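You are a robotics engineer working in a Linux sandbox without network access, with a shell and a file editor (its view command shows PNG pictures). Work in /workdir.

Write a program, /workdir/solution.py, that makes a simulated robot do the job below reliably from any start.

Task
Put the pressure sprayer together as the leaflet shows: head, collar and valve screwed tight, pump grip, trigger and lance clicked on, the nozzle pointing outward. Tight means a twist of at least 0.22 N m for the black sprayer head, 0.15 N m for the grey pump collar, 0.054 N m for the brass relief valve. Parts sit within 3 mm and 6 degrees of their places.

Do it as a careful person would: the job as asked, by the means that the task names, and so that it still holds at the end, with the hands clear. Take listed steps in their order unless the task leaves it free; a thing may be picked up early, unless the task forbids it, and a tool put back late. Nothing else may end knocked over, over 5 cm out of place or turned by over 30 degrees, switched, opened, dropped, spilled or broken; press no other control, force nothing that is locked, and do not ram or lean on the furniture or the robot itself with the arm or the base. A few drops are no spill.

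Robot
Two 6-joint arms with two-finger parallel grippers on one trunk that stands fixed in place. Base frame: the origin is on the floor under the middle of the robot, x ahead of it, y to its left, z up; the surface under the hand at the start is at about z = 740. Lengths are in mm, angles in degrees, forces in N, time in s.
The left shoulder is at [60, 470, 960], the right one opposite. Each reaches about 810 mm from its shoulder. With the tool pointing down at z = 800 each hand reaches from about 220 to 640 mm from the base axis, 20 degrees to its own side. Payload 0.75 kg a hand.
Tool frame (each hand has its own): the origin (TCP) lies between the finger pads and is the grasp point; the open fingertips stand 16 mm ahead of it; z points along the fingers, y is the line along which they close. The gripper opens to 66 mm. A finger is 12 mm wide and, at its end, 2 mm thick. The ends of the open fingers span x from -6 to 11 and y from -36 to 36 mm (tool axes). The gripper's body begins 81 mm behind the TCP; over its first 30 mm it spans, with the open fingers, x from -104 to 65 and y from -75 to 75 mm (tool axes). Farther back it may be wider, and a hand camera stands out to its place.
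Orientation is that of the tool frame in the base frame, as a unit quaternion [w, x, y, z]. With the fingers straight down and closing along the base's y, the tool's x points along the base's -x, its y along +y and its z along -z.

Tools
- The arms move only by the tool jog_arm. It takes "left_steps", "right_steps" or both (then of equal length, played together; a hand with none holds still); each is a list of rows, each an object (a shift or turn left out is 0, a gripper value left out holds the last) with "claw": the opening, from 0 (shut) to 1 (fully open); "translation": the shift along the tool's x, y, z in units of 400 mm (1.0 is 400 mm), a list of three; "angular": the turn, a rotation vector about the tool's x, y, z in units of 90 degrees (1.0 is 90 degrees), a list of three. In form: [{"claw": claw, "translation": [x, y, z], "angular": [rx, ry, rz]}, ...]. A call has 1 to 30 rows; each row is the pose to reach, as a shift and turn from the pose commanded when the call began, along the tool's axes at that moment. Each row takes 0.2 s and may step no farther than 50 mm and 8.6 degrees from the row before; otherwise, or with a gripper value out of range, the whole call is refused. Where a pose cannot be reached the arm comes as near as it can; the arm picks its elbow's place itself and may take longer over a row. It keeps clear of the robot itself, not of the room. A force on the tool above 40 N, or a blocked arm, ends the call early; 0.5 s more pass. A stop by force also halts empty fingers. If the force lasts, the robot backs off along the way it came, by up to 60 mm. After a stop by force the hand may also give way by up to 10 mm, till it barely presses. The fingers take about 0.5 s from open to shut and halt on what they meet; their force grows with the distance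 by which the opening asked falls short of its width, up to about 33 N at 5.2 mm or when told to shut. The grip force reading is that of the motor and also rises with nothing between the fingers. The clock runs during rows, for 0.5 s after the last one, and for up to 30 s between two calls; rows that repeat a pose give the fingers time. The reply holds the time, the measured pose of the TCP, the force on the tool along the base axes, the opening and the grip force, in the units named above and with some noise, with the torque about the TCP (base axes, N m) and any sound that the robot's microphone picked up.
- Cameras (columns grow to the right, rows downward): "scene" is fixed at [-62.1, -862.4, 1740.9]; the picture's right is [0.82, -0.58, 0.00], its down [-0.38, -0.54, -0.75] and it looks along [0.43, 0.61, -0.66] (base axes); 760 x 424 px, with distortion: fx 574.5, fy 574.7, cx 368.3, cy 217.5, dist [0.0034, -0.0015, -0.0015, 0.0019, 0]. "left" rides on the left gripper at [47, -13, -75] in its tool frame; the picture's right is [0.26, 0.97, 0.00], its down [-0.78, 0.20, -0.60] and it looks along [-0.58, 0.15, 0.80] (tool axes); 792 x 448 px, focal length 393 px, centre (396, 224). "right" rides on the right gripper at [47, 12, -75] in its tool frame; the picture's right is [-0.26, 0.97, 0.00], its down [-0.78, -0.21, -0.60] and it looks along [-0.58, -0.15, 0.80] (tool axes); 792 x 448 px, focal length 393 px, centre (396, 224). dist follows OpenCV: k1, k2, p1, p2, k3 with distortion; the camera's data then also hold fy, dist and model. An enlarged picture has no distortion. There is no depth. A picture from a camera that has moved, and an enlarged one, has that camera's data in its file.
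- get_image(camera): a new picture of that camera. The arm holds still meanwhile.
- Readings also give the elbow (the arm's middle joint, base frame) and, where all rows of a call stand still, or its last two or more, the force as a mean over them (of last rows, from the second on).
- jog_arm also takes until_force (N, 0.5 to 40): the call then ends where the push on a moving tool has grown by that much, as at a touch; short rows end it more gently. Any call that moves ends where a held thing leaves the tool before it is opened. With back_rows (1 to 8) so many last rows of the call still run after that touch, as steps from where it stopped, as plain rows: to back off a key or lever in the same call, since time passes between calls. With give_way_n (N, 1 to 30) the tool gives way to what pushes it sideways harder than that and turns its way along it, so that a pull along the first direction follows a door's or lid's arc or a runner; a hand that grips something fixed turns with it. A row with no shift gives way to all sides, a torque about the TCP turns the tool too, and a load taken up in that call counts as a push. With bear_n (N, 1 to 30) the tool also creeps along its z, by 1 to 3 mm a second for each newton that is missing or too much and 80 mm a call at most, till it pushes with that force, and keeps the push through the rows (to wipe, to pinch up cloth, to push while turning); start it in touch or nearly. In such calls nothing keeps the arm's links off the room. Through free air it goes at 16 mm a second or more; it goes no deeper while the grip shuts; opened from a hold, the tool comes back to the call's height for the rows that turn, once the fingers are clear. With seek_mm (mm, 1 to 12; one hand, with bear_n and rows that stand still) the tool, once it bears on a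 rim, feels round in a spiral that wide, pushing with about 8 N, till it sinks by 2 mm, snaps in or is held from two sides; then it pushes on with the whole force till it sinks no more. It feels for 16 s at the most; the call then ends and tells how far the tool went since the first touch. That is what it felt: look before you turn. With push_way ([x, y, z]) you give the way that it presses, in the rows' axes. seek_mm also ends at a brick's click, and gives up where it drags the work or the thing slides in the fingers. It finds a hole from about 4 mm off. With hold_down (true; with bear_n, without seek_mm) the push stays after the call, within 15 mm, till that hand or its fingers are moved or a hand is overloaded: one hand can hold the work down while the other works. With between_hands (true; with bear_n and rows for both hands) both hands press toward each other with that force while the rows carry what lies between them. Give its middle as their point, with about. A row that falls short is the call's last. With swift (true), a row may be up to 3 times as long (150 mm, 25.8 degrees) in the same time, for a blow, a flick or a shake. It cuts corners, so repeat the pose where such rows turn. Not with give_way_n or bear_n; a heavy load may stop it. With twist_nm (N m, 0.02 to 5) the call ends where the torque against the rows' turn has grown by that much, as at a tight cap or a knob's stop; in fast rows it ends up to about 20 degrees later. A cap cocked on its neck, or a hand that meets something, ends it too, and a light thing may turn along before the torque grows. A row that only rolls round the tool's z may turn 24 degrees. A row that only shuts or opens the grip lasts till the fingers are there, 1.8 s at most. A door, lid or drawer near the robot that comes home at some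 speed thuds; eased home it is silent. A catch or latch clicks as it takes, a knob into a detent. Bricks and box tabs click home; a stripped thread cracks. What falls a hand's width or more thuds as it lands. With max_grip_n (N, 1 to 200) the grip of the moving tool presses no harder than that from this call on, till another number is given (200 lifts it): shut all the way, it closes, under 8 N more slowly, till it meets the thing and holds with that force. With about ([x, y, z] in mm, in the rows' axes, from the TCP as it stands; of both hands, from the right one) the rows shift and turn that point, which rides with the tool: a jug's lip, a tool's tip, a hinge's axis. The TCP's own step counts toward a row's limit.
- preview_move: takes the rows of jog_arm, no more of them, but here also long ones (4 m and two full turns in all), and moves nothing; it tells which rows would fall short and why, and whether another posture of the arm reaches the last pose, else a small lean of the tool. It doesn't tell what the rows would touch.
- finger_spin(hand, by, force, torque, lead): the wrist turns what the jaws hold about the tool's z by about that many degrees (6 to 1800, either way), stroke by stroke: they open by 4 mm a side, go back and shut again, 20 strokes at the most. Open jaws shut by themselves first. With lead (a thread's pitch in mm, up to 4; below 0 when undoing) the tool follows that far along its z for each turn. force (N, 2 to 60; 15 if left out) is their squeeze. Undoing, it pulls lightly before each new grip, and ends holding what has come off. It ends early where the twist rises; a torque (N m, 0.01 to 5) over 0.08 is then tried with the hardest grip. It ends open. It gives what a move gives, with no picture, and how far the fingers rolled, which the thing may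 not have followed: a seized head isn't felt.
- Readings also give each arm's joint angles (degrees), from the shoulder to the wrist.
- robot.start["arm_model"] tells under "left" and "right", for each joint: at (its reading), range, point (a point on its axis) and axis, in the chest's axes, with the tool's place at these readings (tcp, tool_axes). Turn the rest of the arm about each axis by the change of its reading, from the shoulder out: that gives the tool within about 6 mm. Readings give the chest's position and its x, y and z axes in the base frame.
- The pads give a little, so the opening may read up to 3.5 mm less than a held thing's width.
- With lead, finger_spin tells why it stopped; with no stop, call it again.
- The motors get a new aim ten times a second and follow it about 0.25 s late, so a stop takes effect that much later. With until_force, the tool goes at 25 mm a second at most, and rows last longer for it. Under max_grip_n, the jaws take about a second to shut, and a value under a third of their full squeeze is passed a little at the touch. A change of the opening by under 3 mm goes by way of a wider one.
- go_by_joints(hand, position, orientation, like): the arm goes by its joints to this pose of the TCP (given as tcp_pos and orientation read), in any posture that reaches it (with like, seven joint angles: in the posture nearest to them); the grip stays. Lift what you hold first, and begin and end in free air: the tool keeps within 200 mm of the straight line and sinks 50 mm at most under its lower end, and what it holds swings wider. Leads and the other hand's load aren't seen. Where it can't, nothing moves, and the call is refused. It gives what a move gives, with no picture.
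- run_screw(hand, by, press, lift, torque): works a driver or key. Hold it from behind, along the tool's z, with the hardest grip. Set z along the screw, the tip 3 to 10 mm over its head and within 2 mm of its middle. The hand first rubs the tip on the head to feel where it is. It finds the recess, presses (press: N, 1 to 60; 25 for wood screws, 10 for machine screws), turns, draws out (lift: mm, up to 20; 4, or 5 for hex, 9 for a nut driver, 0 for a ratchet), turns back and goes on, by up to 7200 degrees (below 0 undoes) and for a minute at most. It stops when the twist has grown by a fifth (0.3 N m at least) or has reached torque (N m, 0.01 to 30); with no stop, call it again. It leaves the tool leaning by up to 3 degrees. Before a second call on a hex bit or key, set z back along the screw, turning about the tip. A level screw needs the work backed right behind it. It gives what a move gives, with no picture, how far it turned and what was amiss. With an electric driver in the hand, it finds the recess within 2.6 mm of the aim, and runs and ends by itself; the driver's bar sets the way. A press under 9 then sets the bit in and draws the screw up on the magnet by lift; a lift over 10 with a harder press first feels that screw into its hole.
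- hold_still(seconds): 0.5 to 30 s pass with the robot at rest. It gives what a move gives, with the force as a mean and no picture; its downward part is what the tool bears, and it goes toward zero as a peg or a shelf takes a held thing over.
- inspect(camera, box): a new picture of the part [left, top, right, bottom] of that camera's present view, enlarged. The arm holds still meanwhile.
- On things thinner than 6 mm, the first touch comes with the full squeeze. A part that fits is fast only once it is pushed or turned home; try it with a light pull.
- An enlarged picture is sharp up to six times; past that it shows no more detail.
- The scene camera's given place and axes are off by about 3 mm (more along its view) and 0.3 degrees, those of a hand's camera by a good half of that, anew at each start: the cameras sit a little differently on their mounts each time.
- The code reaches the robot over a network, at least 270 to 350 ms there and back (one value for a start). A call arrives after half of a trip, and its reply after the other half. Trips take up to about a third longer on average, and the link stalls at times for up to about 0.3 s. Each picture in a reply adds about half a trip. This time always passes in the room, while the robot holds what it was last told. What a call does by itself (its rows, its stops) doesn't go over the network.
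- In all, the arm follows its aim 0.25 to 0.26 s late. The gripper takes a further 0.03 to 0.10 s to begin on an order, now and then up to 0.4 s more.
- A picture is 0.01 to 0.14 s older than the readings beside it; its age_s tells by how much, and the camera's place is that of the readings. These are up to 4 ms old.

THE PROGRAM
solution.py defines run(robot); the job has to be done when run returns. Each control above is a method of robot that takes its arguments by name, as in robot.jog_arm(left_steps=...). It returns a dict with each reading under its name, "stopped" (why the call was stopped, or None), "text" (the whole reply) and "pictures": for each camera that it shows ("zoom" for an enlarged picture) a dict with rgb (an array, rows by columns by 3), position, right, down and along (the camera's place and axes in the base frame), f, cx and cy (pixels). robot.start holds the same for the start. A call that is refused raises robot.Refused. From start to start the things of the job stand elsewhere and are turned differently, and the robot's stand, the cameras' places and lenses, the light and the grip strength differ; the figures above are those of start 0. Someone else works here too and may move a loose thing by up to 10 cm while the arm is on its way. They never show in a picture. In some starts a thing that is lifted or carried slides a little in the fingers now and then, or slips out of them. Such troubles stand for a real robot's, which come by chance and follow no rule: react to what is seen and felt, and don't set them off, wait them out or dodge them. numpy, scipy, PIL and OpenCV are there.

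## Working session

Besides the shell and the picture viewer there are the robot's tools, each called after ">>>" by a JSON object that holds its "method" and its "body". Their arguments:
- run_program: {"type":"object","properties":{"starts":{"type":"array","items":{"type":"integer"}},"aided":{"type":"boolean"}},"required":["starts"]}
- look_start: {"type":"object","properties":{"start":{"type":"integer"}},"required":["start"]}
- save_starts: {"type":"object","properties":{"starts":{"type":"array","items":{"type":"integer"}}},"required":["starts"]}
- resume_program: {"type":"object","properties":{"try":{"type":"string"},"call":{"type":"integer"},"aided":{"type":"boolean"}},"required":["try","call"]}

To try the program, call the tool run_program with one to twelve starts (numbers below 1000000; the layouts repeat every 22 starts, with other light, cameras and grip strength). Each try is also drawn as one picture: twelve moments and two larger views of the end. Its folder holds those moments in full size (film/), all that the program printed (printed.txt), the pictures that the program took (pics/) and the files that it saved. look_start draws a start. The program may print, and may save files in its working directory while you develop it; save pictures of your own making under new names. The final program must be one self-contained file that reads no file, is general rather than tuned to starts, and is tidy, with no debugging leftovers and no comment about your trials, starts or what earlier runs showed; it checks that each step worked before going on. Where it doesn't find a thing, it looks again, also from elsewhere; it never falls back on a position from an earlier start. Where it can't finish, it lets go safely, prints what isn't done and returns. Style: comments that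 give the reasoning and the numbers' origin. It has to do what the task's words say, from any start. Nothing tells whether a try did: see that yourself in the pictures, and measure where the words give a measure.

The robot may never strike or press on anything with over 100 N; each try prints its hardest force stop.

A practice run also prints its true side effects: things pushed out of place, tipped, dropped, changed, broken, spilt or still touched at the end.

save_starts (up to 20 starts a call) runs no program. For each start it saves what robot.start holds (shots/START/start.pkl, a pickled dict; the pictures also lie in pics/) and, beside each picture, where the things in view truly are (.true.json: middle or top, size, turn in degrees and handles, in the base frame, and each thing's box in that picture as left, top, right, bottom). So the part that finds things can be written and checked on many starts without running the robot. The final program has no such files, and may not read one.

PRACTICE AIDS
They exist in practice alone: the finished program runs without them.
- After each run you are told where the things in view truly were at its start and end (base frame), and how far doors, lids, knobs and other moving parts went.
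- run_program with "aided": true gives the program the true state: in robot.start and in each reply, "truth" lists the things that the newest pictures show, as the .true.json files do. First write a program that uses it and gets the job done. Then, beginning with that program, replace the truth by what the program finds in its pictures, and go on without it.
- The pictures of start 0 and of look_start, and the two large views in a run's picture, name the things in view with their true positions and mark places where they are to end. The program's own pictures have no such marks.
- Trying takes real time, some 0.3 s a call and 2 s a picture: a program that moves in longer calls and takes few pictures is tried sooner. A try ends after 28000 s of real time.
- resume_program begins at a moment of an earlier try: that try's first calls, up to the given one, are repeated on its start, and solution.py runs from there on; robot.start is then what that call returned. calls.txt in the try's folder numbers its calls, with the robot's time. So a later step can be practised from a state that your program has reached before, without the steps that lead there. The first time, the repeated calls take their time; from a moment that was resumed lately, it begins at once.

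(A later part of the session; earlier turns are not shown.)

```bash
cd /workdir; cat src/60_pilot.py src/65_grasps.py src/70_eyes.py
```

```text
# --------------------------------------------------------------------------------------
# Moving among the things
# --------------------------------------------------------------------------------------

ROOM = 20.0         # kept clear in long moves: the soft arm strays by up to 11 mm
TRUNK = Union(block((-500, 170), (-650, 650), (0, 832)),        # the plate that carries both arms
              block((-500, -200), (-650, 650), (0, 2000)))      # the post behind them
PLANTS_X = 230.0    # pot plants stand farther than this beyond the board's middle
LEVERS = np.array([600, 500, 400, 200, 200, 100])       # mm that the hand moves for a radian of each joint


class Pilot:
    """Plans and makes the arms' moves so that nothing is touched."""

    def __init__(self, rig, world):
        self.rig, self.world = rig, world
        self.random = np.random.default_rng(0)

    def gauge(self, arm, widths=None, ignore=(), alone=False):
        """A function that tells for given joints how far the arm and its load are from everything.

        The fingers count at all openings between the `widths`; by default at those of the next
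        move. `alone` leaves the other arm out.
        """
        widths = widths or (arm.width, arm.width if arm.load else arm.opening)
        load = None if arm.load in ignore else arm.load
        other = self.rig.other(arm)
        other_body, other_hand = other.body(other.joints, other.width), carry(other.tool, hand_shape(other.width)[1])
        things = [thing for thing in self.world.things if thing not in ignore and thing is not load and thing.radius < 150]
        skins = [carry(thing.pose, thing.skin) for thing in things]
        centres, radii = np.array([thing.centre for thing in things]), np.array([thing.radius for thing in things])
        leaflet = Placed(self.world.fixtures["leaflet"].shape, self.world.board.local)
        own = np.vstack([hand_shape(*widths)[1]] + ([carry(load.local, load.skin[::3])] if load else []))

        def room(joints):
            tool, fingers, bulk = arm.tool_at(joints), arm.fingers(joints, *widths), arm.bulk(joints)
            if load:
                fingers = Union(fingers, Placed(load.shape, tool @ load.local))
            points, body = carry(tool, own), Union(fingers, bulk)
            # The fingertips may just brush the table, or they could not take a lying rod.
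            gaps = [(points[:, 2] - self.world.ground(points, 3.0)).min() + 1.5, leaflet.distance(points).min(), 50,
                    TRUNK.distance(points).min() - 12, self.world.board.local[0, 3] + PLANTS_X - points[:, 0].max()]
            if not alone:
                gaps += [other_body.distance(points).min() - 5, body.distance(other_hand).min() - 5]
            near = np.flatnonzero(body.distance(centres) - radii < min(gaps) + 10)
            if len(near):
                skin = np.vstack([skins[i] for i in near])
                wide = bulk.distance(skin).min()
                gaps += [fingers.distance(skin).min(), wide - np.clip(0.6 * wide, 2, 10)]   # only fingers need go close
            return min(gaps)

        return room

    def route(self, arm, goal):
        """Waypoints to these joints: straight, else over the things, else by a random tree from each end."""
        room, start = self.gauge(arm), arm.joints
        tools = arm.tool_at(start), arm.tool_at(goal)
        gaps = min(room(start), 14), min(room(goal), 14)

        def is_free(*waypoints):
            """Close to its ends the path may come as near to things as the ends themselves do."""
            for a, b in zip(waypoints, waypoints[1:]):
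                for joints in a + spaced(abs(b - a) @ LEVERS, 25) * (b - a):
                    allowed = [gap - 2 + 0.15 * norm((arm.tool_at(joints) - end)[:3, 3]) for end, gap in zip(tools, gaps)]
                    if room(joints) < min(ROOM, *allowed):
                        return False
            return True

        def detours():
            yield []
            for back, rise in itertools.product((0, 50), (30, 70, 120, 180, 250)):
                top = min(tool[2, 3] for tool in tools) + rise
                backed = [tool @ shift(z=-back) for tool in tools]
                high = [shift(z=max(0, top - tool[2, 3])) @ tool for tool in backed]
                yield [arm.joints_for(tool) for tool in (backed[0], *high, backed[1])]
                yield [joints - [0, max(0, top - tool[2, 3]) / 500, 0, 0, 0, 0] for joints, tool in zip((start, goal), tools)]

        for between in detours():
            if all(joints is not None for joints in between) and is_free(start, *between, goal):
                return [*between, goal]
        trees = [[start]], [[goal]]         # each branch is listed as its whole path from the root
        for _ in range(400):
            wish = start + self.random.uniform() * (goal - start) + self.random.normal([0, -0.2, 0, 0, 0, 0], 0.35)
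            if arm.joints_for(arm.tool_at(wish)) is not None and room(wish) > ROOM:
                branches = [min(tree, key=lambda path: abs(path[-1] - wish) @ LEVERS) for tree in trees]
                joined = [is_free(branch[-1], wish) for branch in branches]
                if all(joined):
                    return [*branches[0][1:], wish, *branches[1][::-1]]
                for tree, branch in itertools.compress(zip(trees, branches), joined):
                    tree.append([*branch, wish])
        return None

    def travel(self, arm, tool, ask=True):
        """A long move. The other arm goes out of the way if it has to."""
        goal, other = arm.joints_for(tool), self.rig.other(arm)
        if goal is None:
            raise NoWay(f"a pose is out of the {arm.side} arm's reach")
        crowded = self.gauge(arm)(goal) < min(self.gauge(arm, alone=True)(goal), ROOM) or self.apart(arm, goal) < 2 * ROOM
        waypoints = None if crowded and ask else self.route(arm, goal)
        if waypoints is None and ask:
            if not other.load:
                self.park(other)
            waypoints = self.route(arm, goal)
        if waypoints is None:
            raise NoWay(f"there is no free way for the {arm.side} arm")
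        self.fly(arm, waypoints)

    @staticmethod
    def fly(arm, waypoints):
        arm.follow([joints - SAG for joints in waypoints], 0.6 if arm.load else 1.0, rest=1)

    def approach(self, arm, tool, back):
        """Comes to `back` mm short of this pose; where it is tight there, the last stretch is slow and straight."""
        room, far = self.gauge(arm, alone=True), back
        while (arm.joints_for(tool @ shift(z=-far - 10)) is not None and far < back + 50
               and room(arm.joints_for(tool @ shift(z=-far), -2)) < 12):
            far += 10
        self.travel(arm, tool @ shift(z=-far))
        if far > back:
            arm.settle(tool @ shift(z=-far), spread(2, np.array([2, 2, 4])))
            self.glide(arm, tool @ shift(z=-back))

    def apart(self, arm, joints):
        """How far the hand would be from the other arm."""
        other = self.rig.other(arm)
        return other.body(other.joints, other.width).distance(carry(arm.tool_at(joints), hand_shape(FULL_OPENING)[1])).min()

    @staticmethod
    def glide(arm, tool, pace=0.3):
        """A short straight move; the aim keeps its present lead over the joints."""
        start, joints = arm.tool, arm.joints
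        count = int(norm(tool[:3, 3] - start[:3, 3]) / 12) + 1
        line = [arm.joints_for(blend(start, tool, (i + 1) / count), -1.5) for i in range(count)]
        if any(step is None for step in line):
            raise NoWay(f"a straight move leads out of the {arm.side} arm's reach")
        middle, waypoints = arm.solve(arm.aim) - arm.slack - joints, []
        for before, step in zip([joints] + line, line):
            waypoints.append(step + middle + STICTION * np.clip((step - before) / np.radians(0.2), -1, 1))
        arm.follow([waypoints[0] - line[0] + joints] + waypoints, pace, rest=1)

    def park(self, arm):
        if norm((arm.tool - mirrored(arm, *PARKED))[:3, 3]) > 30:
            self.travel(arm, mirrored(arm, *PARKED), ask=False)

    def is_clear(self, arm):
        """Whether the hand could open and shut freely."""
        return self.gauge(arm, ANY_OPENING, alone=True)(arm.joints) > 6

    def back_off(self, arm):
        """Draws the empty hand back along its fingers until it is clear; where the reach ends, the shoulder lifts it."""
        room, target = self.gauge(arm, ANY_OPENING, alone=True), arm.tool
        for back in range(10, 121, 10):
            joints = arm.joints_for(arm.tool @ shift(z=-back), -1)
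            if joints is None:
                break
            target = arm.tool_at(joints)
            if back >= 35 and room(joints) > 12:
                break
        self.glide(arm, target)
        for _ in range(5):
            if not self.is_clear(arm):
                arm.sink(-15)

    def watch(self, arm, points, distance=220.0, elevation=25.0, unlike=(), ignore=()):
        """Takes the free hand to where its camera sees these points well, and not along `unlike`."""
        arm.opening = FULL_OPENING
        middle, room, found = points.mean(0), self.gauge(arm), []
        other = self.rig.other(arm)
        blockers = Union(other.body(other.joints, other.width), *[Placed(thing.shape, thing.pose) for thing in self.world.things
                         if thing not in ignore and norm(thing.centre - middle) < thing.radius + distance])
        sight = unit(np.array([0, 0, 20]) - arm.mount[:3, 3])       # the gap between the open fingertips
        for azimuth, pitch, roll in itertools.product(range(-180, 180, 15), range(25, 125, 12), (0, 180)):
            axes = tool_axes(azimuth, pitch, roll)
            way = axes @ sight
            for far in (distance, 1.4 * distance):
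                eye = middle - far * way
                joints = arm.joints_for(pose(axes, eye - axes @ arm.mount[:3, 3]), 3) if way[2] < 0 else None
                if joints is not None:
                    cost = (abs(np.degrees(np.arcsin(-way[2])) - elevation) / 25 + far / distance + norm(joints - arm.joints) / 3
                            + sum(3 * (unit(way[:2]) @ seen[:2] / max(norm(seen[:2]), 0.4)) ** 4 for seen in unlike))
                    found.append((cost, len(found), joints, eye))
        best = []
        for cost, index, joints, eye in sorted(found):
            if len(best) > 4 and cost > sorted(best)[4][0]:
                break
            if room(joints) > ROOM + 10:
                best.append((cost + 6 * blockers.hides(points, eye).mean(), index, joints))
        for _, _, joints in sorted(best)[:5]:
            if waypoints := self.route(arm, joints):
                return self.fly(arm, waypoints)
        raise NoWay(f"the {arm.side} hand finds no place to look from")


# --------------------------------------------------------------------------------------
# Choosing the hand and the grasp
# --------------------------------------------------------------------------------------

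PAD_X = 4.0     # the middle of the pads near the fingertips, along the tool's x


class Hold:
    """A place to take a part: `height` up its axis and `aside` of it, where it is `width` thick.

    `depth` is the pads' spot along the tool's z; `cost` ranks the hold among the part's others.
    """

    def __init__(self, height, width, depth, cost=0.0, aside=0.0, squeeze=200):
        self.height, self.width, self.depth, self.cost = height, width, depth, cost
        self.aside, self.squeeze = aside, squeeze
        self.opening = min(FULL_OPENING, width + 18)

    def grasp(self, azimuth, pitch, roll):
        """The tool's pose in the part's frame. At pitch 90 it comes along the axis, from the top."""
        return shift(z=self.height) @ pose(tool_axes(azimuth, pitch, roll)) @ shift(-PAD_X, self.aside, -self.depth)


# For each part the best pitch and the holds. Long parts go in from high up, where the arm
# reaches only with a flatter hand. Deep holds come first, as they outlast a slide. The seal is
# taken lightly by its wall, so that it stays round.
HOLDS = {
    "flask": (60, [Hold(141, 42.4, 10), Hold(117, 53.8, 6, cost=0.6)]),
    "strainer": (70, [Hold(86.5, 42, 4), Hold(86.5, 42, 10, cost=1)]),
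    "seal": (90, [Hold(2.1, 4, depth, cost, aside, squeeze=12) for aside in (19.2, -19.2) for depth, cost in ((13.5, 0), (15.5, 2))]),
    "head": (75, [Hold(34, 52, 7), Hold(57.5, 33, 11, cost=1)]),
    "barrel": (60, [Hold(116.5, 32.2, 4), Hold(116.5, 32.2, 10, cost=1)]),
    "rod": (60, [Hold(133, 8, 7), Hold(133, 8, 13.5, cost=1.5)]),
    "collar": (75, [Hold(9, 42.2, 10), Hold(11.5, 42.2, 10, cost=0.7)]),
    "grip": (75, [Hold(20.5, 38, 6), Hold(21, 38, 12, cost=1)]),
    "valve": (65, [Hold(16, 15.8, 10), Hold(18, 15.8, 13, cost=1)]),
    "trigger": (75, [Hold(16.5, 20.6, 11), Hold(16.5, 20.6, 13, cost=1)]),
    "lance": (70, [Hold(26, 15.6, 8), Hold(25, 15.6, 11, cost=1)]),
}


def far_side(grasp):
    """In a ring's frame, the level direction from the pads that hold its wall to the opposite wall."""
    return -unit(carry(grasp, (PAD_X, 0, 13)) * [1, 1, 0])


def arriving(part, grasp):
    """The tool's pose in the frame of the part's place. The seal arrives with its far side dipped."""
    return pose(turn(np.cross(UP, far_side(grasp)) * np.radians(12))) @ grasp if part.name == "seal" else grasp


def strain(arm, tool):
    """How awkward a pose is for the arm: near a limit, the stretched elbow or the straight wrist."""
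    joints = arm.joints_for(tool, 1.5)
    if joints is None:
        return np.inf
    _, shoulder, elbow, forearm, wrist, roll = np.degrees(joints)
    return (max(0, shoulder - 66) / 3 + max(0, 42 - elbow) / 15 + 0.4 * (forearm / 90) ** 2
            + max(0, 35 - wrist) / 15 + max(0, wrist - 110) / 10 + (roll / 170) ** 4)


def fits_hand(part, hold, grasp):
    """Whether the hand, on its way in and while it shuts, touches the part with the pads alone."""
    for width, back in ((hold.width + 1, 0), (hold.opening, 0), (hold.opening, 15), (hold.opening, 35)):
        hand = Union(PALM, hand_shape(width)[0])
        if Placed(hand, grasp @ shift(z=-back)).distance(part.skin).min() < (3 if width == hold.opening else -0.5):
            return False
    return True


class Plan:
    """Which arm takes a part by which hold and grasp, and how the part arrives turned about its axis."""

    def __init__(self, cost, arm, hold, grasp, yaw):
        self.cost, self.arm, self.hold, self.grasp, self.yaw = cost, arm, hold, grasp, yaw


def plan_grasps(pilot, part, goals, any_yaw=True, pitches=(90, 80, 70, 60, 50, 45, 40, 35, 30, 20, 10, 0), step=15):
    """The ways to take the part where it is and bring it to each goal, the best first."""
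    options = []
    best_pitch, holds = HOLDS[part.name]
    for arm, hold, pitch, roll in itertools.product(pilot.rig.arms.values(), holds, pitches, (0, 180)):
        # A standing part is reached farthest straight from the shoulder, a lying one best from above.
        way = UP if abs(part.pose[2, 2]) < 0.8 else arm.shoulder - part.centre
        azimuths = np.arange(0, 360, step) + heading(way @ part.pose[:3, :3])
        grasps = [hold.grasp(azimuth, pitch, roll) for azimuth in azimuths]
        picks = [strain(arm, part.pose @ grasp) if (part.pose @ grasp)[2, 2] < -0.25 else np.inf for grasp in grasps]
        if min(picks) == np.inf:
            continue
        arrivals = [arriving(part, grasp) for grasp in grasps]
        places = [max(strain(arm, goal @ grasp) for goal in goals) for grasp in arrivals]
        # The hand's own camera sees the part's foot only within these angles from the tool's axis,
        # and next to nothing of the rod if it looks along it.
        foot = inverse(grasps[0])[:3, 3] - arm.mount[:3, 3]
        blind = (int(not 10 < np.degrees(np.arctan2(-foot[0], foot[2])) < 60)
                 + 3 * (part.name == "rod" and norm((grasps[0] @ arm.mount)[:2, 3]) < 25))
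        for i, pick in enumerate(picks):
            for j in range(len(grasps)) if any_yaw else [i]:
                cost = 0.5 * pick + places[j] + hold.cost + abs(pitch - best_pitch) / 40 + roll / 400 + 0.6 * blind
                if cost < np.inf:
                    options.append((cost, arm, hold, grasps[i], arrivals[j], azimuths[j] - azimuths[i]))
    gauge, rooms = functools.cache(lambda arm, widths: pilot.gauge(arm, widths, [part], alone=True)), {}

    def room(arm, hold, grasp, picking):
        opening, frame = (hold.opening, part.pose) if picking else (hold.width + 8, goals[-1])
        key = arm, picking, id(grasp)
        if key not in rooms:
            rooms[key] = np.inf if not picking or fits_hand(part, hold, grasp) else -1
            for back in (0, 20, 45):
                joints = arm.joints_for(frame @ grasp @ shift(z=-back)) if rooms[key] > 0 else None
                widths = opening if back else hold.width, opening
                rooms[key] = -1 if joints is None else min(rooms[key], gauge(arm, widths)(joints))
        return rooms[key]

    plans = []
    for cost, arm, hold, taken, given, yaw in sorted(options, key=lambda option: option[0]):
        if len(plans) > 3 and cost > plans[3].cost:
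            break
        if room(arm, hold, taken, True) > 0.8 and room(arm, hold, given, False) > 0.5:
            cost += 3 / room(arm, hold, taken, True) + 1 / room(arm, hold, given, False)
            rivals = [plan for plan in plans if plan.grasp is taken and plan.arm is arm]
            if all(cost < rival.cost for rival in rivals):
                plans = [plan for plan in plans if plan not in rivals] + [Plan(cost, arm, hold, taken, yaw)]
                plans.sort(key=lambda plan: plan.cost)
    return plans[:4]


# --------------------------------------------------------------------------------------
# Looking for things and at them
# --------------------------------------------------------------------------------------

SEEN = 0.42     # in enlarged pictures a part matches by 0.45 to 0.9, an empty place by under 0.35


def doubt(thing, tilt, mm, yaw=None):
    """The spread of a thing's pose. The turn of a round thing about its axis can't be seen."""
    return spread([tilt, tilt, 0 if thing.turned else tilt if yaw is None else yaw], np.array(mm))


def ring(frame, radius, heights):
    return carry(frame, np.vstack([Lathe.circle(1, 0.6) * radius + UP * height for height in heights]))


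class Eyes:
    """Keeps the world's things where the cameras see them."""

    def __init__(self, rig, world, pilot):
        self.rig, self.world, self.pilot = rig, world, pilot
        self.boards = {}

    def survey(self):
        """Looks over the table with all cameras, calibrates them and finds the board and the parts."""
        rig, world = self.rig, self.world
        for arm in rig.arms.values():
            arm.follow([arm.joints_for(mirrored(arm, *PARKED))])
            arm.go(arm.joints_for(mirrored(arm, *PARKED)))
        for rise in (0, 15, 30):
            views = [rig.look("scene")] + [rig.zoom("scene", middle, 190) for middle in SCENE_DETAILS]
            for arm in rig.arms.values():
                for stop in [shift(z=rise) @ mirrored(arm, *stop) for stop in SURVEY]:
                    if arm.joints_for(stop) is not None:
                        arm.follow([arm.joints_for(stop)], rest=1)
                        views.append(rig.look(arm.side))
                arm.follow([arm.joints_for(mirrored(arm, *PARKED))])
            views = [view for view in views if view is not None]
            sightings, points = calibrate(rig, views)
            if min(sightings[side] for side in SIDES) > 150:
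                break
        else:
            raise Trouble("the cameras show too little to calibrate them")
        tints = [Tints(view, self.boards) for view in views]
        world.find_board(tints)
        points = points[world.on_table(points)]
        level(rig, views, points, world.ground(points))
        world.fit_board(views)
        # Large parts come first: what is found hides no longer as a small part of its colour.
        for part in sorted(world.parts.values(), key=lambda part: (part.name not in HOLDERS, -part.radius)):
            world.find(part, tints)
        for part in world.parts.values():
            if part.local is None and world.find(part, tints) <= FOUND:
                self.seek(part)

    def views(self, arms, points, margin=8.0):
        """Enlarged pictures of the points from those of these hands that see them."""
        views = [self.rig.zoom(arm.side, points, margin) for arm in arms]
        if not any(views):
            raise Trouble("no hand's camera looks that way")
        return [view for view in views if view is not None]

    def fit(self, views, doubts):
        """Fits the things to the views, and returns those that are seen. The others stay where they were."""
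        before = {thing: thing.local for thing in doubts}
        quality = Fit(views, doubts, self.world.things).quality
        for thing in doubts:
            if quality[thing] < SEEN:
                thing.local = before[thing]
        return [thing for thing in doubts if quality[thing] >= SEEN]

    def search(self, views, thing, guesses, doubts):
        """Fits the thing from the few guesses whose edges lie closest to the pictures'. True if it is seen."""
        before, merits, best = thing.local, [], (SEEN, None)
        for thing.local in guesses:
            sightings = [Sighting(view, thing, self.world.things, 12.0) for view in views]
            near = np.concatenate([(s.strengths * np.exp(-s.offsets ** 2 / 8)).max(1, initial=0) for s in sightings])
            merits.append(near.sum() / (len(near) + 10))
        for index in np.argsort(merits)[:-5:-1]:
            thing.local = guesses[index]
            quality = Fit(views, {thing: doubts}, self.world.things).quality[thing]
            if quality > best[0]:
                best = quality, thing.local
        thing.local = before if best[1] is None else best[1]
        return best[1] is not None

    def look_in_hand(self, arm, others=()):
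        """Measures how the part sits in the fingers; it may have slid down or swung about the pads."""
        part = arm.load
        views = self.views([arm, *others], carry(part.pose, part.skin), 20)
        if not self.fit(views, {part: doubt(part, 4, 2.5)}):
            pads, down = np.add(PADS, (PAD_X, 0, 0)), -arm.tool[2, :3]
            guesses = [pose(turn_y(np.radians(angle)), pads + slide * down) @ shift(*-pads) @ part.local
                       for angle in range(-72, 73, 6) for slide in (0, 4, 8)]
            if self.search(views, part, guesses, doubt(part, 4, 2.0)):
                return
            if others:
                raise Trouble(f"the {part.name} is not to be seen in the fingers")
            self.pilot.watch(self.rig.other(arm), carry(part.pose, part.skin[::len(part.skin) // 20]), 280, 20, ignore=[part])
            self.look_in_hand(arm, [self.rig.other(arm)])

    def look_round(self, points, distance, elevation, picture, ignore=()):
        """Two pictures of the points from differing sides, by the nearest hands that are free."""
        arms = sorted((arm for arm in self.rig.arms.values() if not arm.load),
                      key=lambda arm: norm(arm.shoulder - points.mean(0)))
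        views = []
        for arm in arms:
            with contextlib.suppress(NoWay):
                while len(views) < 2:
                    unlike = [unit(points.mean(0) - view.frame[:3, 3]) for view in views]
                    self.pilot.watch(arm, points, distance, elevation, unlike, ignore)
                    views += picture(arm)
        return views

    def confirm(self, part):
        """Looks closely at a loose part. True if it is there."""
        points = carry(part.pose, part.skin[::len(part.skin) // 20])
        views = self.look_round(points, 170 + 2 * part.radius, 45, lambda arm: self.views([arm], points, 15), [part])
        return bool(views and self.fit(views, {part: doubt(part, 4, 2.5)}))

    def scan(self, points, distance, elevation, ignore=()):
        """The colours in wide pictures of the table round these points."""
        views = self.look_round(points, distance, elevation, lambda arm: [self.rig.look(arm.side)], ignore)
        views.append(self.rig.zoom("scene", points.mean(0), 190))
        return [Tints(view, self.boards) for view in views if view is not None]

    def seek(self, part, near=None):
        """Finds a loose part anew: first round a point, then all over the table."""
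        part.local = part.arm = None
        board = self.world.board.local
        areas = [carry(board, (x, y, 0)) for y in (-420, -140, 140, 420) for x in (-230, 20)]
        if near is not None:
            areas = [np.r_[near[:2], TABLE_Z]] + sorted(areas, key=lambda area: norm(area - near))
        tints = []
        for area in areas:
            tints += self.scan(ring(shift(*area), 70, [15]), 300, 55)
            if self.world.find(part, tints) > FOUND and self.confirm(part):
                return
            part.local = None
        raise Lost(f"the {part.name} is nowhere to be seen on the table")
```

```bash
cd /workdir; cat src/75_hands.py src/80_sprayer.py src/85_screwing.py
```

```text
# --------------------------------------------------------------------------------------
# Taking parts and putting them down
# --------------------------------------------------------------------------------------

STEADY = 24.0       # degrees: a part is put down only in a way that it doesn't easily fall from


class Hands:
    """Takes loose parts, however they lie, and lets go of them again."""

    def __init__(self, rig, world, pilot, eyes):
        self.rig, self.world, self.pilot, self.eyes = rig, world, pilot, eyes

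    def take(self, part, goals, any_yaw=True):
        """Grasps the part so that it can be brought to the goals, and returns the plan."""
        for _ in range(5):
            plans = plan_grasps(self.pilot, part, goals, any_yaw) or plan_grasps(self.pilot, part, goals, any_yaw, step=5)
            if not plans:
                self.turn_over(part, goals, any_yaw)
            elif plan := self.grasp(part, plans):
                return plan
        raise Trouble(f"the {part.name} could not be taken")

    def grasp(self, part, plans):
        """Follows the first plan that has a free way. If the part has moved, finds it and returns None."""
        for plan in plans:
            with contextlib.suppress(NoWay):
                plan.arm.opening = plan.hold.opening
                self.pilot.approach(plan.arm, part.pose @ plan.grasp, 45)
                break
        else:
            raise Trouble(f"there is no free way to the {part.name}")
        arm, hold, expected = plan.arm, plan.hold, part.centre
        # Someone may move the part while the hand is on its way, so it is looked at twice more.
        for back, tolerance in ((20, spread(2, 2.5)), (0, spread(1.5, 1.3))):
            views = self.eyes.views([arm], carry(part.pose, part.skin))
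            if not self.eyes.fit(views, {part: doubt(part, 1, 1.6, 2)}) or norm(part.centre - expected) > 8:
                self.pilot.back_off(arm)
                self.eyes.seek(part, expected)
                return None
            target = part.pose @ plan.grasp @ shift(z=-back)
            self.pilot.glide(arm, target)
            if arm.settle(target, tolerance) > 5:
                raise Trouble(f"the fingers are held up on their way to the {part.name}")
        arm.set_fingers(hold.width + 5)
        arm.set_fingers(0, rows=3, max_grip_n=hold.squeeze)
        # The pads give, so the opening reads up to 3.5 mm less than the width.
        if not max(1.0, hold.width - 4.5) < arm.width < hold.width + 2.5:
            raise Trouble(f"the fingers shut to {arm.width:.0f} mm on the {part.name}, not to {hold.width:.0f}")
        part.local, part.arm, arm.load = inverse(arm.tool) @ part.pose, arm, part
        return plan

    def lift(self, arm):
        """High enough to clear the board's cups."""
        rises = [rise for rise in (45, 35, 25) if arm.joints_for(shift(z=rise) @ arm.tool, -1) is not None]
        before = arm.tool[2, 3]
        self.pilot.glide(arm, shift(z=rises[0]) @ arm.tool if rises else arm.tool @ shift(z=-40))
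        if arm.tool[2, 3] < before + 10 and arm.reading("force")[2] < -10:
            name = arm.load.name
            self.release(arm)
            raise Trouble(f"the {name} is caught and can't be lifted")

    def release(self, arm, relax=True):
        part = arm.load
        if relax:
            arm.relax()
        part.local, part.arm, arm.load = part.pose, None, None
        self.open(arm, arm.width + 9)
        self.pilot.back_off(arm)

    @staticmethod
    def open(arm, opening):
        arm.set_fingers(opening, rows=3, max_grip_n=200)

    def free_spots(self, part, wish):
        """Level places with room for the part and a hand, the nearest to `wish` first."""
        spots = carry(self.world.board.local, list(itertools.product(range(-250, 61, 30), range(-360, 361, 30), [0])))
        spots[:, 2] = self.world.ground(spots)
        clear = self.world.clearance(spots, [part]) - part.radius
        usable = (abs(self.world.off_board(spots)) > 0.7 * part.radius + 10) & (clear > 10)
        cost = norm(spots - wish) + 8 * np.maximum(0, 60 - clear)
        return spots[usable][np.argsort(cost[usable])]

    def put(self, arm, place):
        """Sets the held part down in this pose."""
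        part = arm.load
        self.pilot.travel(arm, shift(z=30) @ place @ inverse(part.local))
        self.eyes.look_in_hand(arm)
        for rise in (8, -1):
            self.pilot.glide(arm, shift(z=rise) @ place @ inverse(part.local))
            arm.settle(shift(z=rise) @ place @ inverse(part.local), spread(2, np.array([4, 4, 2])), tries=3)
        self.release(arm)
        part.local = place

    def put_aside(self, arm):
        """Sets the held part down as this grasp allows: steadily if it can be, else on its foot, else as it hangs."""
        part, grasp = arm.load, inverse(arm.load.local)
        widths = arm.width, arm.width + 9
        room, hand = self.pilot.gauge(arm, widths, [part], alone=True), carry(grasp, hand_shape(*widths)[1])
        turns = [spin(yaw) for yaw in range(0, 360, 15)]
        steady = [rest @ each for rest in part.rests(STEADY) for each in (turns if part.turned else turns[:1])]
        hanging = [each @ pose(part.pose[:3, :3]) @ shift(*-part.middle) for each in turns]
        for (rests, drop), spot in itertools.product(((steady, 4), (turns, 1), (hanging, 50)), self.free_spots(part, part.centre)[:40:4]):
            ways = []
            for rest in rests:
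                lowest = carry(rest, part.skin)[:, 2].min(), carry(rest, hand)[:, 2].min() - 1
                place = shift(*spot) @ shift(z=-min(lowest)) @ rest
                if lowest[0] - lowest[1] < drop:
                    ways.append((strain(arm, place @ grasp) + strain(arm, shift(z=30) @ place @ grasp) - 3 * place[2, 2], place))
            for cost, place in sorted(ways, key=lambda way: way[0]):
                if cost < np.inf and room(arm.joints_for(place @ grasp)) > 0:
                    return self.put(arm, place)
        raise Trouble(f"there is no place to put the {part.name} down")

    def turn_over(self, part, goals, any_yaw):
        """No single grasp will do, so the part is first laid down where and how the next one will."""
        now, middle = part.local, carry(self.world.board.local, (-110, 0, 0))
        for wish in ((part.centre + middle) / 2, middle):
            spot, found = self.free_spots(part, wish)[0], []
            for rest in [rest for rest in part.rests(STEADY) if rest[2, 2] > -0.5]:
                place = shift(*spot) @ rest
                if round(heading(rest[:3, 0])) % 45 == 0:
                    first = plan_grasps(self.pilot, part, [shift(z=30) @ place, place], part.turned, range(80, -61, -20))
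                    part.local = place
                    second = first and plan_grasps(self.pilot, part, goals, any_yaw)
                    part.local = now
                    if second:
                        found.append((first[0].cost + second[0].cost, first, place))
            if found:
                _, plans, place = min(found, key=lambda way: way[0])
                if plan := self.grasp(part, plans):
                    self.lift(plan.arm)
                    self.put(plan.arm, place @ spin(plan.yaw))
                return
        raise Trouble(f"no grasp reaches the {part.name} where it lies")


# --------------------------------------------------------------------------------------
# The sprayer as it grows
# --------------------------------------------------------------------------------------

class Step:
    """How a part goes on. Heights are those of the part's foot above the flask's, read from pictures.

    seat: its height when home; `aside` of the flask's axis, along the head's x.
    mouths: the heights at which it has to find its way into or over another part, and that part.
    rest: how far above its seat it is let go. There a screw rests on its thread, and a tube slides home.
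    play: how closely it is centred over a mouth.
    depth: how far it has to sink there before it can't be sitting on a chamfer.
    """

    def __init__(self, seat, mouths, rest=0.0, aside=0.0, play=0.6, depth=3.0, clicks=False):
        self.seat, self.mouths, self.rest, self.aside = seat, mouths, rest, aside
        self.play, self.depth, self.clicks = play, depth, clicks


STEPS = {
    "strainer": Step(65, [(150, "flask")], rest=13, play=0.9, depth=8),
    "seal": Step(153, [(161, "strainer")], rest=7, depth=0),
    "head": Step(136, [(157.2, "seal"), (150, "flask")], rest=10, play=0.7),
    "barrel": Step(83, [(198, "head")], rest=13, play=1.0, depth=8),
    "rod": Step(87, [(201, "barrel")], rest=4, play=0.7, depth=8),
    "collar": Step(188.9, [(215, "rod"), (201, "head")], rest=7.7, play=0.7),
    "grip": Step(214.3, [(229, "rod")], clicks=True),
    "valve": Step(173.15, [(182, "head")], rest=4, aside=VALVE_HOLE),
    "trigger": Step(173, [(182, "head")], aside=TRIGGER_HOLE, clicks=True),
    "lance": Step(167.8, [(182, "head")], aside=LANCE_HOLE, clicks=True),
}


class Sprayer:
    """The flask and the parts that are home on it. It stands free, so it is measured again and again."""

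    def __init__(self, world, eyes):
        self.eyes, self.parts = eyes, world.parts
        self.flask, self.head = world.parts["flask"], world.parts["head"]
        self.fitted = []

    @property
    def anchor(self):
        """The part by which the whole is located."""
        return self.head if self.head in self.fitted else self.flask

    def frame(self, part=None):
        """The upright frame at the flask's foot, as this part shows it; x points to the lance."""
        part = part or self.anchor
        top = carry(part.pose, UP * part.skin[:, 2].max())
        foot = part.pose[2, 3] - (STEPS[part.name].seat if part.name in STEPS else 0)
        return shift(*top[:2], foot) @ spin(heading(self.head.pose[:3, 0]) if self.head in self.fitted else 0)

    def place(self, part, height, by=None):
        """The pose of the part at this height over its seat's axis."""
        return self.frame(by) @ shift(STEPS[part.name].aside, 0, height)

    def offset(self, part):
        """The part's pose in the frame of its seat."""
        return inverse(self.place(part, STEPS[part.name].seat)) @ part.pose

    def align(self):
        """Takes all fitted parts along to where the anchor was seen."""
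        frame = self.frame()
        self.flask.local = frame
        for part in self.fitted:
            part.local = frame @ shift(STEPS[part.name].aside, 0, STEPS[part.name].seat)

    def add(self, part):
        self.fitted.append(part)
        self.align()

    def outline(self):
        """Points round the sprayer's upper half, whichever way its handle points."""
        return ring(self.frame(), 88 if self.head.arm is None and self.holds(self.head) else 45, [90, 215])

    def holds(self, part):
        """Whether the part has found its way in. The seal may yet hang askew."""
        step, offset = STEPS[part.name], self.offset(part)
        return (norm(offset[:2, 3]) < 5 and -3 < offset[2, 3] < step.mouths[-1][0] - step.seat - step.depth + 1.8
                and angle_between(offset[:3, 2], UP) < (25 if part.name == "seal" else 11))

    @contextlib.contextmanager
    def as_one(self):
        """While the flask is carried, it stands for the round parts in it too."""
        flask, bare, fitted = self.flask, self.flask.shape, self.fitted
        flask.shape, self.fitted = Union(bare, *[Placed(part.shape, shift(z=STEPS[part.name].seat)) for part in fitted]), []
        for part in fitted:
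            part.local = None
        yield
        flask.shape, self.fitted = bare, fitted
        self.align()

    def locate(self, arms):
        """Measures the sprayer from these hands. It may have been turned on the table, or moved."""
        views, flask = self.eyes.views(arms, self.outline()), self.flask
        self.stand(self.frame()[:3, 3])
        if self.anchor is flask:
            seen = any(self.eyes.fit(views, {flask: doubt(flask, 0, [mm, mm, 0.7])}) for mm in (3, 12))
        elif not (seen := self.find_head(views, 0.7)) and self.eyes.fit(views, {flask: doubt(flask, 0, [12, 12, 0.7])}):
            self.stand(flask.pose[:3, 3])
            seen = self.find_head(views, 0.7)
        if not seen:
            self.seek()
            raise Trouble("the sprayer is not where it stood")
        self.align()
        return views

    def stand(self, spot):
        """Notes that the sprayer stands on the table here. Its cone alone would let the height drift."""
        foot = shift(*spot[:2], self.eyes.world.ground(spot))
        self.anchor.local = foot @ spin(self.heading) @ shift(z=STEPS["head"].seat * (self.anchor is self.head))
        self.align()

    def find_head(self, views, height_doubt):
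        """Most of the head looks the same all round, so its handle alone has to match too."""
        head = self.head
        doubts = doubt(head, 0, [3, 3, height_doubt], 3)
        if self.eyes.fit(views, {head: doubts}):
            sightings = [Sighting(view, head, self.eyes.world.things, 1.2) for view in views]
            matches = np.concatenate([s.matches()[norm((s.points - head.pose[:3, 3])[:, :2]) > 30] for s in sightings])
            if matches.sum() / (len(matches) + 5) > SEEN:
                return True
        # A tight valve takes the sprayer round its own axis.
        turns = [spin(yaw) for yaw in range(0, 360, 6)] + [shift(VALVE_HOLE) @ spin(-yaw) @ shift(-VALVE_HOLE) for yaw in range(6, 100, 6)]
        return self.eyes.search(views, head, [head.local @ each for each in turns], doubts)

    @property
    def heading(self):
        return heading(self.frame()[:3, 0])

    def turn(self, angle):
        """Notes a turn of the whole sprayer."""
        self.head.local = self.head.local @ spin(angle)
        self.align()

    def seek(self):
        """Looks round the sprayer's last place for the flask's body; its neck may be covered."""
        body = Thing("flask", Lathe(*FLASK_BODY, (0, 133)), self.flask.colour)
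        poses = {part: part.local for part in [self.flask, *self.fitted]}
        tints = self.eyes.scan(ring(self.frame(), 100, [20, 150]), 380, 35, poses)
        for part in poses:
            part.local = None
        self.eyes.world.find(body, tints)
        for part, local in poses.items():
            part.local = local
        if body.local is not None and body.local[2, 2] > 0.95:
            self.stand(body.local[:3, 3])
        elif body.local is not None and self.fitted:
            raise Lost("the sprayer lies on its side")

    def look_at(self, part, arms):
        """Measures a part that was let go on the sprayer. True if it is seen to have found its way in."""
        step, yaw = STEPS[part.name], spin(heading(self.offset(part)[:3, 0]))
        low, high = (self.place(part, height) @ yaw for height in (step.seat, step.seat + step.rest))
        points = np.vstack([carry(frame, part.skin) for frame in (low, high)])
        views = self.eyes.views(arms, points[points[:, 2] > self.frame()[2, 3] + step.mouths[-1][0] - 15], 22)
        guesses = [self.place(part, height) @ yaw for height in np.arange(step.seat, min(step.mouths[0][0], step.seat + 30) + 1, 1.5)]
        if part.name == "seal":     # one side down on the flange, the other caught on the collar
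            guesses += [low @ spin(side) @ shift(aside, 0, rise) @ pose(turn_y(np.radians(tilt)))
                        for side in range(0, 360, 20) for aside, rise, tilt in ((1, 4.2, 12), (3, 6, 17))]
        seen = self.eyes.search(views, part, guesses + [part.local], doubt(part, 2, 1.5))
        if not part.turned and not seen:
            guesses = [blend(low, high, share) @ spin(angle) for share in spaced(step.rest, 4) for angle in range(0, 360, 6)]
            seen = self.eyes.search(views, part, guesses, doubt(part, 1, 2, 3))
        if not seen or part is self.head and not self.find_head(views, 1.0):
            return False
        anchor = self.anchor
        self.eyes.fit(views, {part: doubt(part, 1, 0.7), anchor: doubt(anchor, 0, [1.5, 1.5, 1], 1.5)})
        self.align()
        return self.holds(part)


# --------------------------------------------------------------------------------------
# Screwing
# --------------------------------------------------------------------------------------

class Thread:
    """A screwed part's lead (mm a turn) and the twist that the task asks for (N m), and how it is turned.

    The hand comes from above, presses with `press` N and rolls by `span` degrees. The pressed
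    flask holds about 0.03 N m for each newton and then turns on the table; that makes a clutch,
    set to some twice the twist asked, which keeps the thread from stripping.
    """

    def __init__(self, lead, twist, hold, press, span, lean=0.0):
        self.lead, self.twist, self.hold, self.press, self.span, self.lean = lead, twist, hold, press, span, lean


# The valve stands 21 mm from the pump grip: there the hand leans away, and its strokes are short.
THREADS = {
    "head": Thread(4.0, 0.22, Hold(37, 52, 8), press=14, span=330),
    "collar": Thread(3.0, 0.15, Hold(11, 42.4, 9), press=11, span=330),
    "valve": Thread(1.25, 0.054, Hold(19.5, 15.8, 10), press=8, span=40, lean=11),
}
ROLL_LIMIT = 168.0      # the wrist rolls 175 degrees each way
SEATED = 2.5            # a gap is measured to about 1 mm


def push(sprayer, part, force):
    """A downward force on the part that points into the flask's foot, and so doesn't tip it."""
    step = STEPS[part.name]
    return force * (sprayer.frame()[:3, :3] @ [-0.6 * step.aside / step.seat, 0, -1])


def screwing_pose(sprayer, part, frame, roll, back):
    """The tool round the part, with the wrist's axis through it. At roll 0 the fingers shut across the handle."""
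    thread, towards = THREADS[part.name], heading(sprayer.head.pose[:3, 0])
    return (shift(*carry(frame, UP * thread.hold.height)) @ pose(tool_axes(towards, 90 - thread.lean, roll))
            @ shift(z=-thread.hold.depth - back))


def best_screwing(sprayer, part, arms):
    """The least strain with which the part can be screwed as the sprayer stands, and the arm and roll for it."""
    seat = sprayer.place(part, STEPS[part.name].seat)
    ways = [(sum(min(9, strain(arm, screwing_pose(sprayer, part, seat, roll + by, back))) for by, back in ((-20, 40), (20, 0))), arm, roll)
            for arm in arms for roll in (0, 180)]
    return min(ways, key=lambda way: way[0])


class Screwer:
    """Screws one part down from where it rests on its thread; the other hand watches."""

    def __init__(self, job, part):
        self.pilot, self.eyes, self.sprayer = job.pilot, job.eyes, job.sprayer
        self.part, self.thread = part, THREADS[part.name]
        self.opening = min(FULL_OPENING, self.thread.hold.width * 1.2 + 4.5)
        _, self.arm, self.side = best_screwing(self.sprayer, part, job.rig.arms.values())
        self.watcher = job.rig.other(self.arm)
        # Where the handle or the valve is in the fingers' circle, they rise to wind back.
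        self.hemmed = part is self.sprayer.head or job.world.parts["valve"] in self.sprayer.fitted

    def grip_pose(self, roll, back=0.0):
        return screwing_pose(self.sprayer, self.part, self.part.pose, roll, back)

    def first_roll(self):
        """The roll at which a stroke begins, and how far the wrist can turn from there."""
        if self.thread.lean:
            return self.side - self.thread.span / 2, self.thread.span
        wrist = np.degrees(self.arm.solve(self.grip_pose(0))[5] - self.arm.errors[5])
        roll = -ROLL_LIMIT - wrist
        if self.hemmed:
            roll += max(0, (-roll + 15) % 180 - 30)     # within 15 degrees of square to the handle
        return roll, min(self.thread.span, ROLL_LIMIT - wrist - roll)

    @staticmethod
    def rolling(aim, angle):
        """Rows that roll the hand. It winds back (below 0) faster than it screws."""
        count = int(abs(angle) / (10 if angle > 0 else 22)) + 1
        return [aim @ spin(angle * (i + 1) / count) for i in range(count)]

    def take_place(self):
        """Brings the open fingers round the part, wound back. Returns how far they can turn."""
        arm, (roll, span) = self.arm, self.first_roll()
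        target = self.grip_pose(roll)
        joints = arm.joints_for(target, -1)
        if joints is None:
            raise NoWay(f"the {self.part.name} is out of the reach of an upright hand")
        now = inverse(target) @ arm.tool
        if norm(now[:2, 3]) > 8 or abs(now[2, 3]) > 40 or angle_between(now[:3, 2], UP) > 7:
            if not self.pilot.is_clear(arm):
                self.pilot.back_off(arm)
            arm.opening = self.opening
            self.pilot.approach(arm, target, 25)
        elif abs(joints[5] - arm.joints[5]) > 0.1:
            arm.send(self.rolling(arm.aim, np.degrees(joints[5] - arm.joints[5])))
        if norm((arm.tool - target)[:3, 3]) > 12:
            arm.settle(self.grip_pose(roll, 22), spread(3, np.array([2, 2, 6])))
            self.pilot.glide(arm, target)
        if arm.settle(target, spread(np.array([1.5, 1.5, 4]), np.array([1.2, 1.2, 1.6]))) > 5:
            raise Trouble(f"the fingers are held up on their way round the {self.part.name}")
        return span

    def strokes(self, angle, count=1):
        """Shuts, presses, turns, eases and opens; between strokes the hand winds back."""
        arm, rows = self.arm, []
        arm.relax()
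        eased = arm.aim
        pressed = arm.chain(arm.pressing(arm.joints, push(self.sprayer, self.part, self.thread.press)))[2]
        between = [blend(eased, pressed, share) for share in np.linspace(0, 1, int(self.thread.press / 4) + 2)[1:]]
        for stroke in range(count):
            rows += [(aim, self.opening) for aim in self.rolling(eased @ spin(angle), -angle) + [eased] if stroke]
            rows += [(aim, 0) for aim in [eased, *between, *self.rolling(pressed, angle)]]
            rows += [(aim @ spin(angle), 0) for aim in [*between[::-1], eased, eased]]
            rows.append((eased @ spin(angle), self.opening))
        arm.send(*zip(*rows), max_grip_n=200)
        self.turned(angle * count)

    def turned(self, angle):
        descent = np.clip(self.gap, 0, self.thread.lead * angle / 360)
        self.part.local = self.part.local @ spin(-angle) @ shift(z=-descent)
        if self.hemmed:
            self.pilot.glide(self.arm, self.arm.tool @ shift(z=-25))

    def mean_twist(self, count, angle):
        """Turns on in small steps, and averages the readings, which scatter by 0.04 N m."""
        twists = []
        for _ in range(count):
            self.arm.send(self.rolling(self.arm.aim, angle / count))
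            twists.append(self.arm.reading("moment")[2])
        return np.mean(twists)

    def tighten(self):
        """One slow stroke. Returns the twist that the part bore, beyond the wrist's own friction."""
        arm, count = self.arm, 4 if self.thread.twist > 0.1 else 10
        friction = self.mean_twist(count // 2, 12)
        arm.send(self.rolling(arm.aim, -12))
        arm.relax()
        arm.set_fingers(0, max_grip_n=200)
        arm.follow([arm.pressing(arm.joints, push(self.sprayer, self.part, self.thread.press))], 0.15, rest=1)
        arm.send(self.rolling(arm.aim, 10))
        twist = self.mean_twist(count, 25) - friction
        arm.relax()
        Hands.open(arm, self.opening)
        self.turned(35)
        return twist

    def look(self):
        """Follows the sprayer, which walks a little with each stroke. Returns the part's height over its seat."""
        sprayer, part, arms = self.sprayer, self.part, [self.arm, self.watcher]
        if part is sprayer.head:
            if not sprayer.find_head(self.eyes.views(arms, sprayer.outline()), 2.0):
                raise Trouble("the head is no longer seen on its thread")
            sprayer.stand(part.pose[:3, 3])
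            return self.gap
        gap, views = self.gap, sprayer.locate(arms)
        part.local = sprayer.place(part, STEPS[part.name].seat + gap)
        if self.thread.lean:
            views = self.eyes.views(arms, carry(part.pose, part.skin), 20)
        # The fingers hide the valve's foot, so there the height is left to the count of turns.
        doubts = {part: doubt(part, 0.5, [1, 1, 0 if self.thread.lean else 2]), sprayer.head: doubt(sprayer.head, 0, 0.7, 1)}
        if part not in self.eyes.fit(views, doubts) or not sprayer.holds(part):
            raise Trouble(f"the {part.name} is no longer seen on its thread")
        sprayer.align()
        return self.gap

    @property
    def gap(self):
        return self.sprayer.offset(self.part)[2, 3]

    def begin(self):
        """Takes both hands to their places, and returns the gap."""
        sprayer = self.sprayer
        self.take_place()
        points = carry(sprayer.head.pose, sprayer.head.skin[::len(sprayer.head.skin) // 40])
        self.pilot.watch(self.watcher, points, 300, 20, ignore=[self.part, sprayer.flask, *sprayer.fitted])
        return self.look()

    def run_down(self, angle):
        """Quick strokes; short ones go four at a time."""
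        while angle > 20:
            span = self.take_place()
            count = min(round(angle / span), 4) if self.thread.lean else 1
            self.strokes(min(span, angle + 20), count)
            angle -= span * count
            self.look()

    def run(self):
        """Runs the part down by what its gap calls for and then feels the twist, until that is high enough."""
        thread, name = self.thread, self.part.name
        gap = self.begin()
        angle, twists = 360 * gap / thread.lead, [0.0]
        for _ in range(9):
            self.run_down(angle)
            if self.gap > max(SEATED, gap - 0.5 * thread.lead * angle / 360):
                raise Trouble(f"the {name} doesn't go down its thread")
            self.take_place()
            twists.append(self.tighten())
            gap = self.look()
            # A twist just over the mark may be noise, unless it comes twice.
            if twists[-1] > thread.twist + 0.12 or min(twists[-2:]) > thread.twist < 0.85 * np.mean(twists[-2:]):
                break
            angle = 0 if twists[-1] > 0.8 * thread.twist else max(100, 360 * gap / thread.lead)
        else:
            raise Trouble(f"the {name} doesn't get tight")
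        self.pilot.back_off(self.arm)
        if thread.lean and not self.sprayer.look_at(self.part, [self.watcher, self.arm]):
            raise Trouble(f"the {name} is no longer seen on its thread")

    def turn_sprayer(self, angle):
        """Turns the whole sprayer by this tight part, in the direction that tightens it."""
        wanted = self.sprayer.heading - angle
        self.begin()
        for _ in range(4):
            angle = (self.sprayer.heading - wanted + 20) % 360 - 20
            if angle < 8:
                break
            angle = min(angle + 3, self.take_place())
            self.strokes(angle)
            self.sprayer.turn(-angle)
            self.look()
        self.pilot.back_off(self.arm)
```

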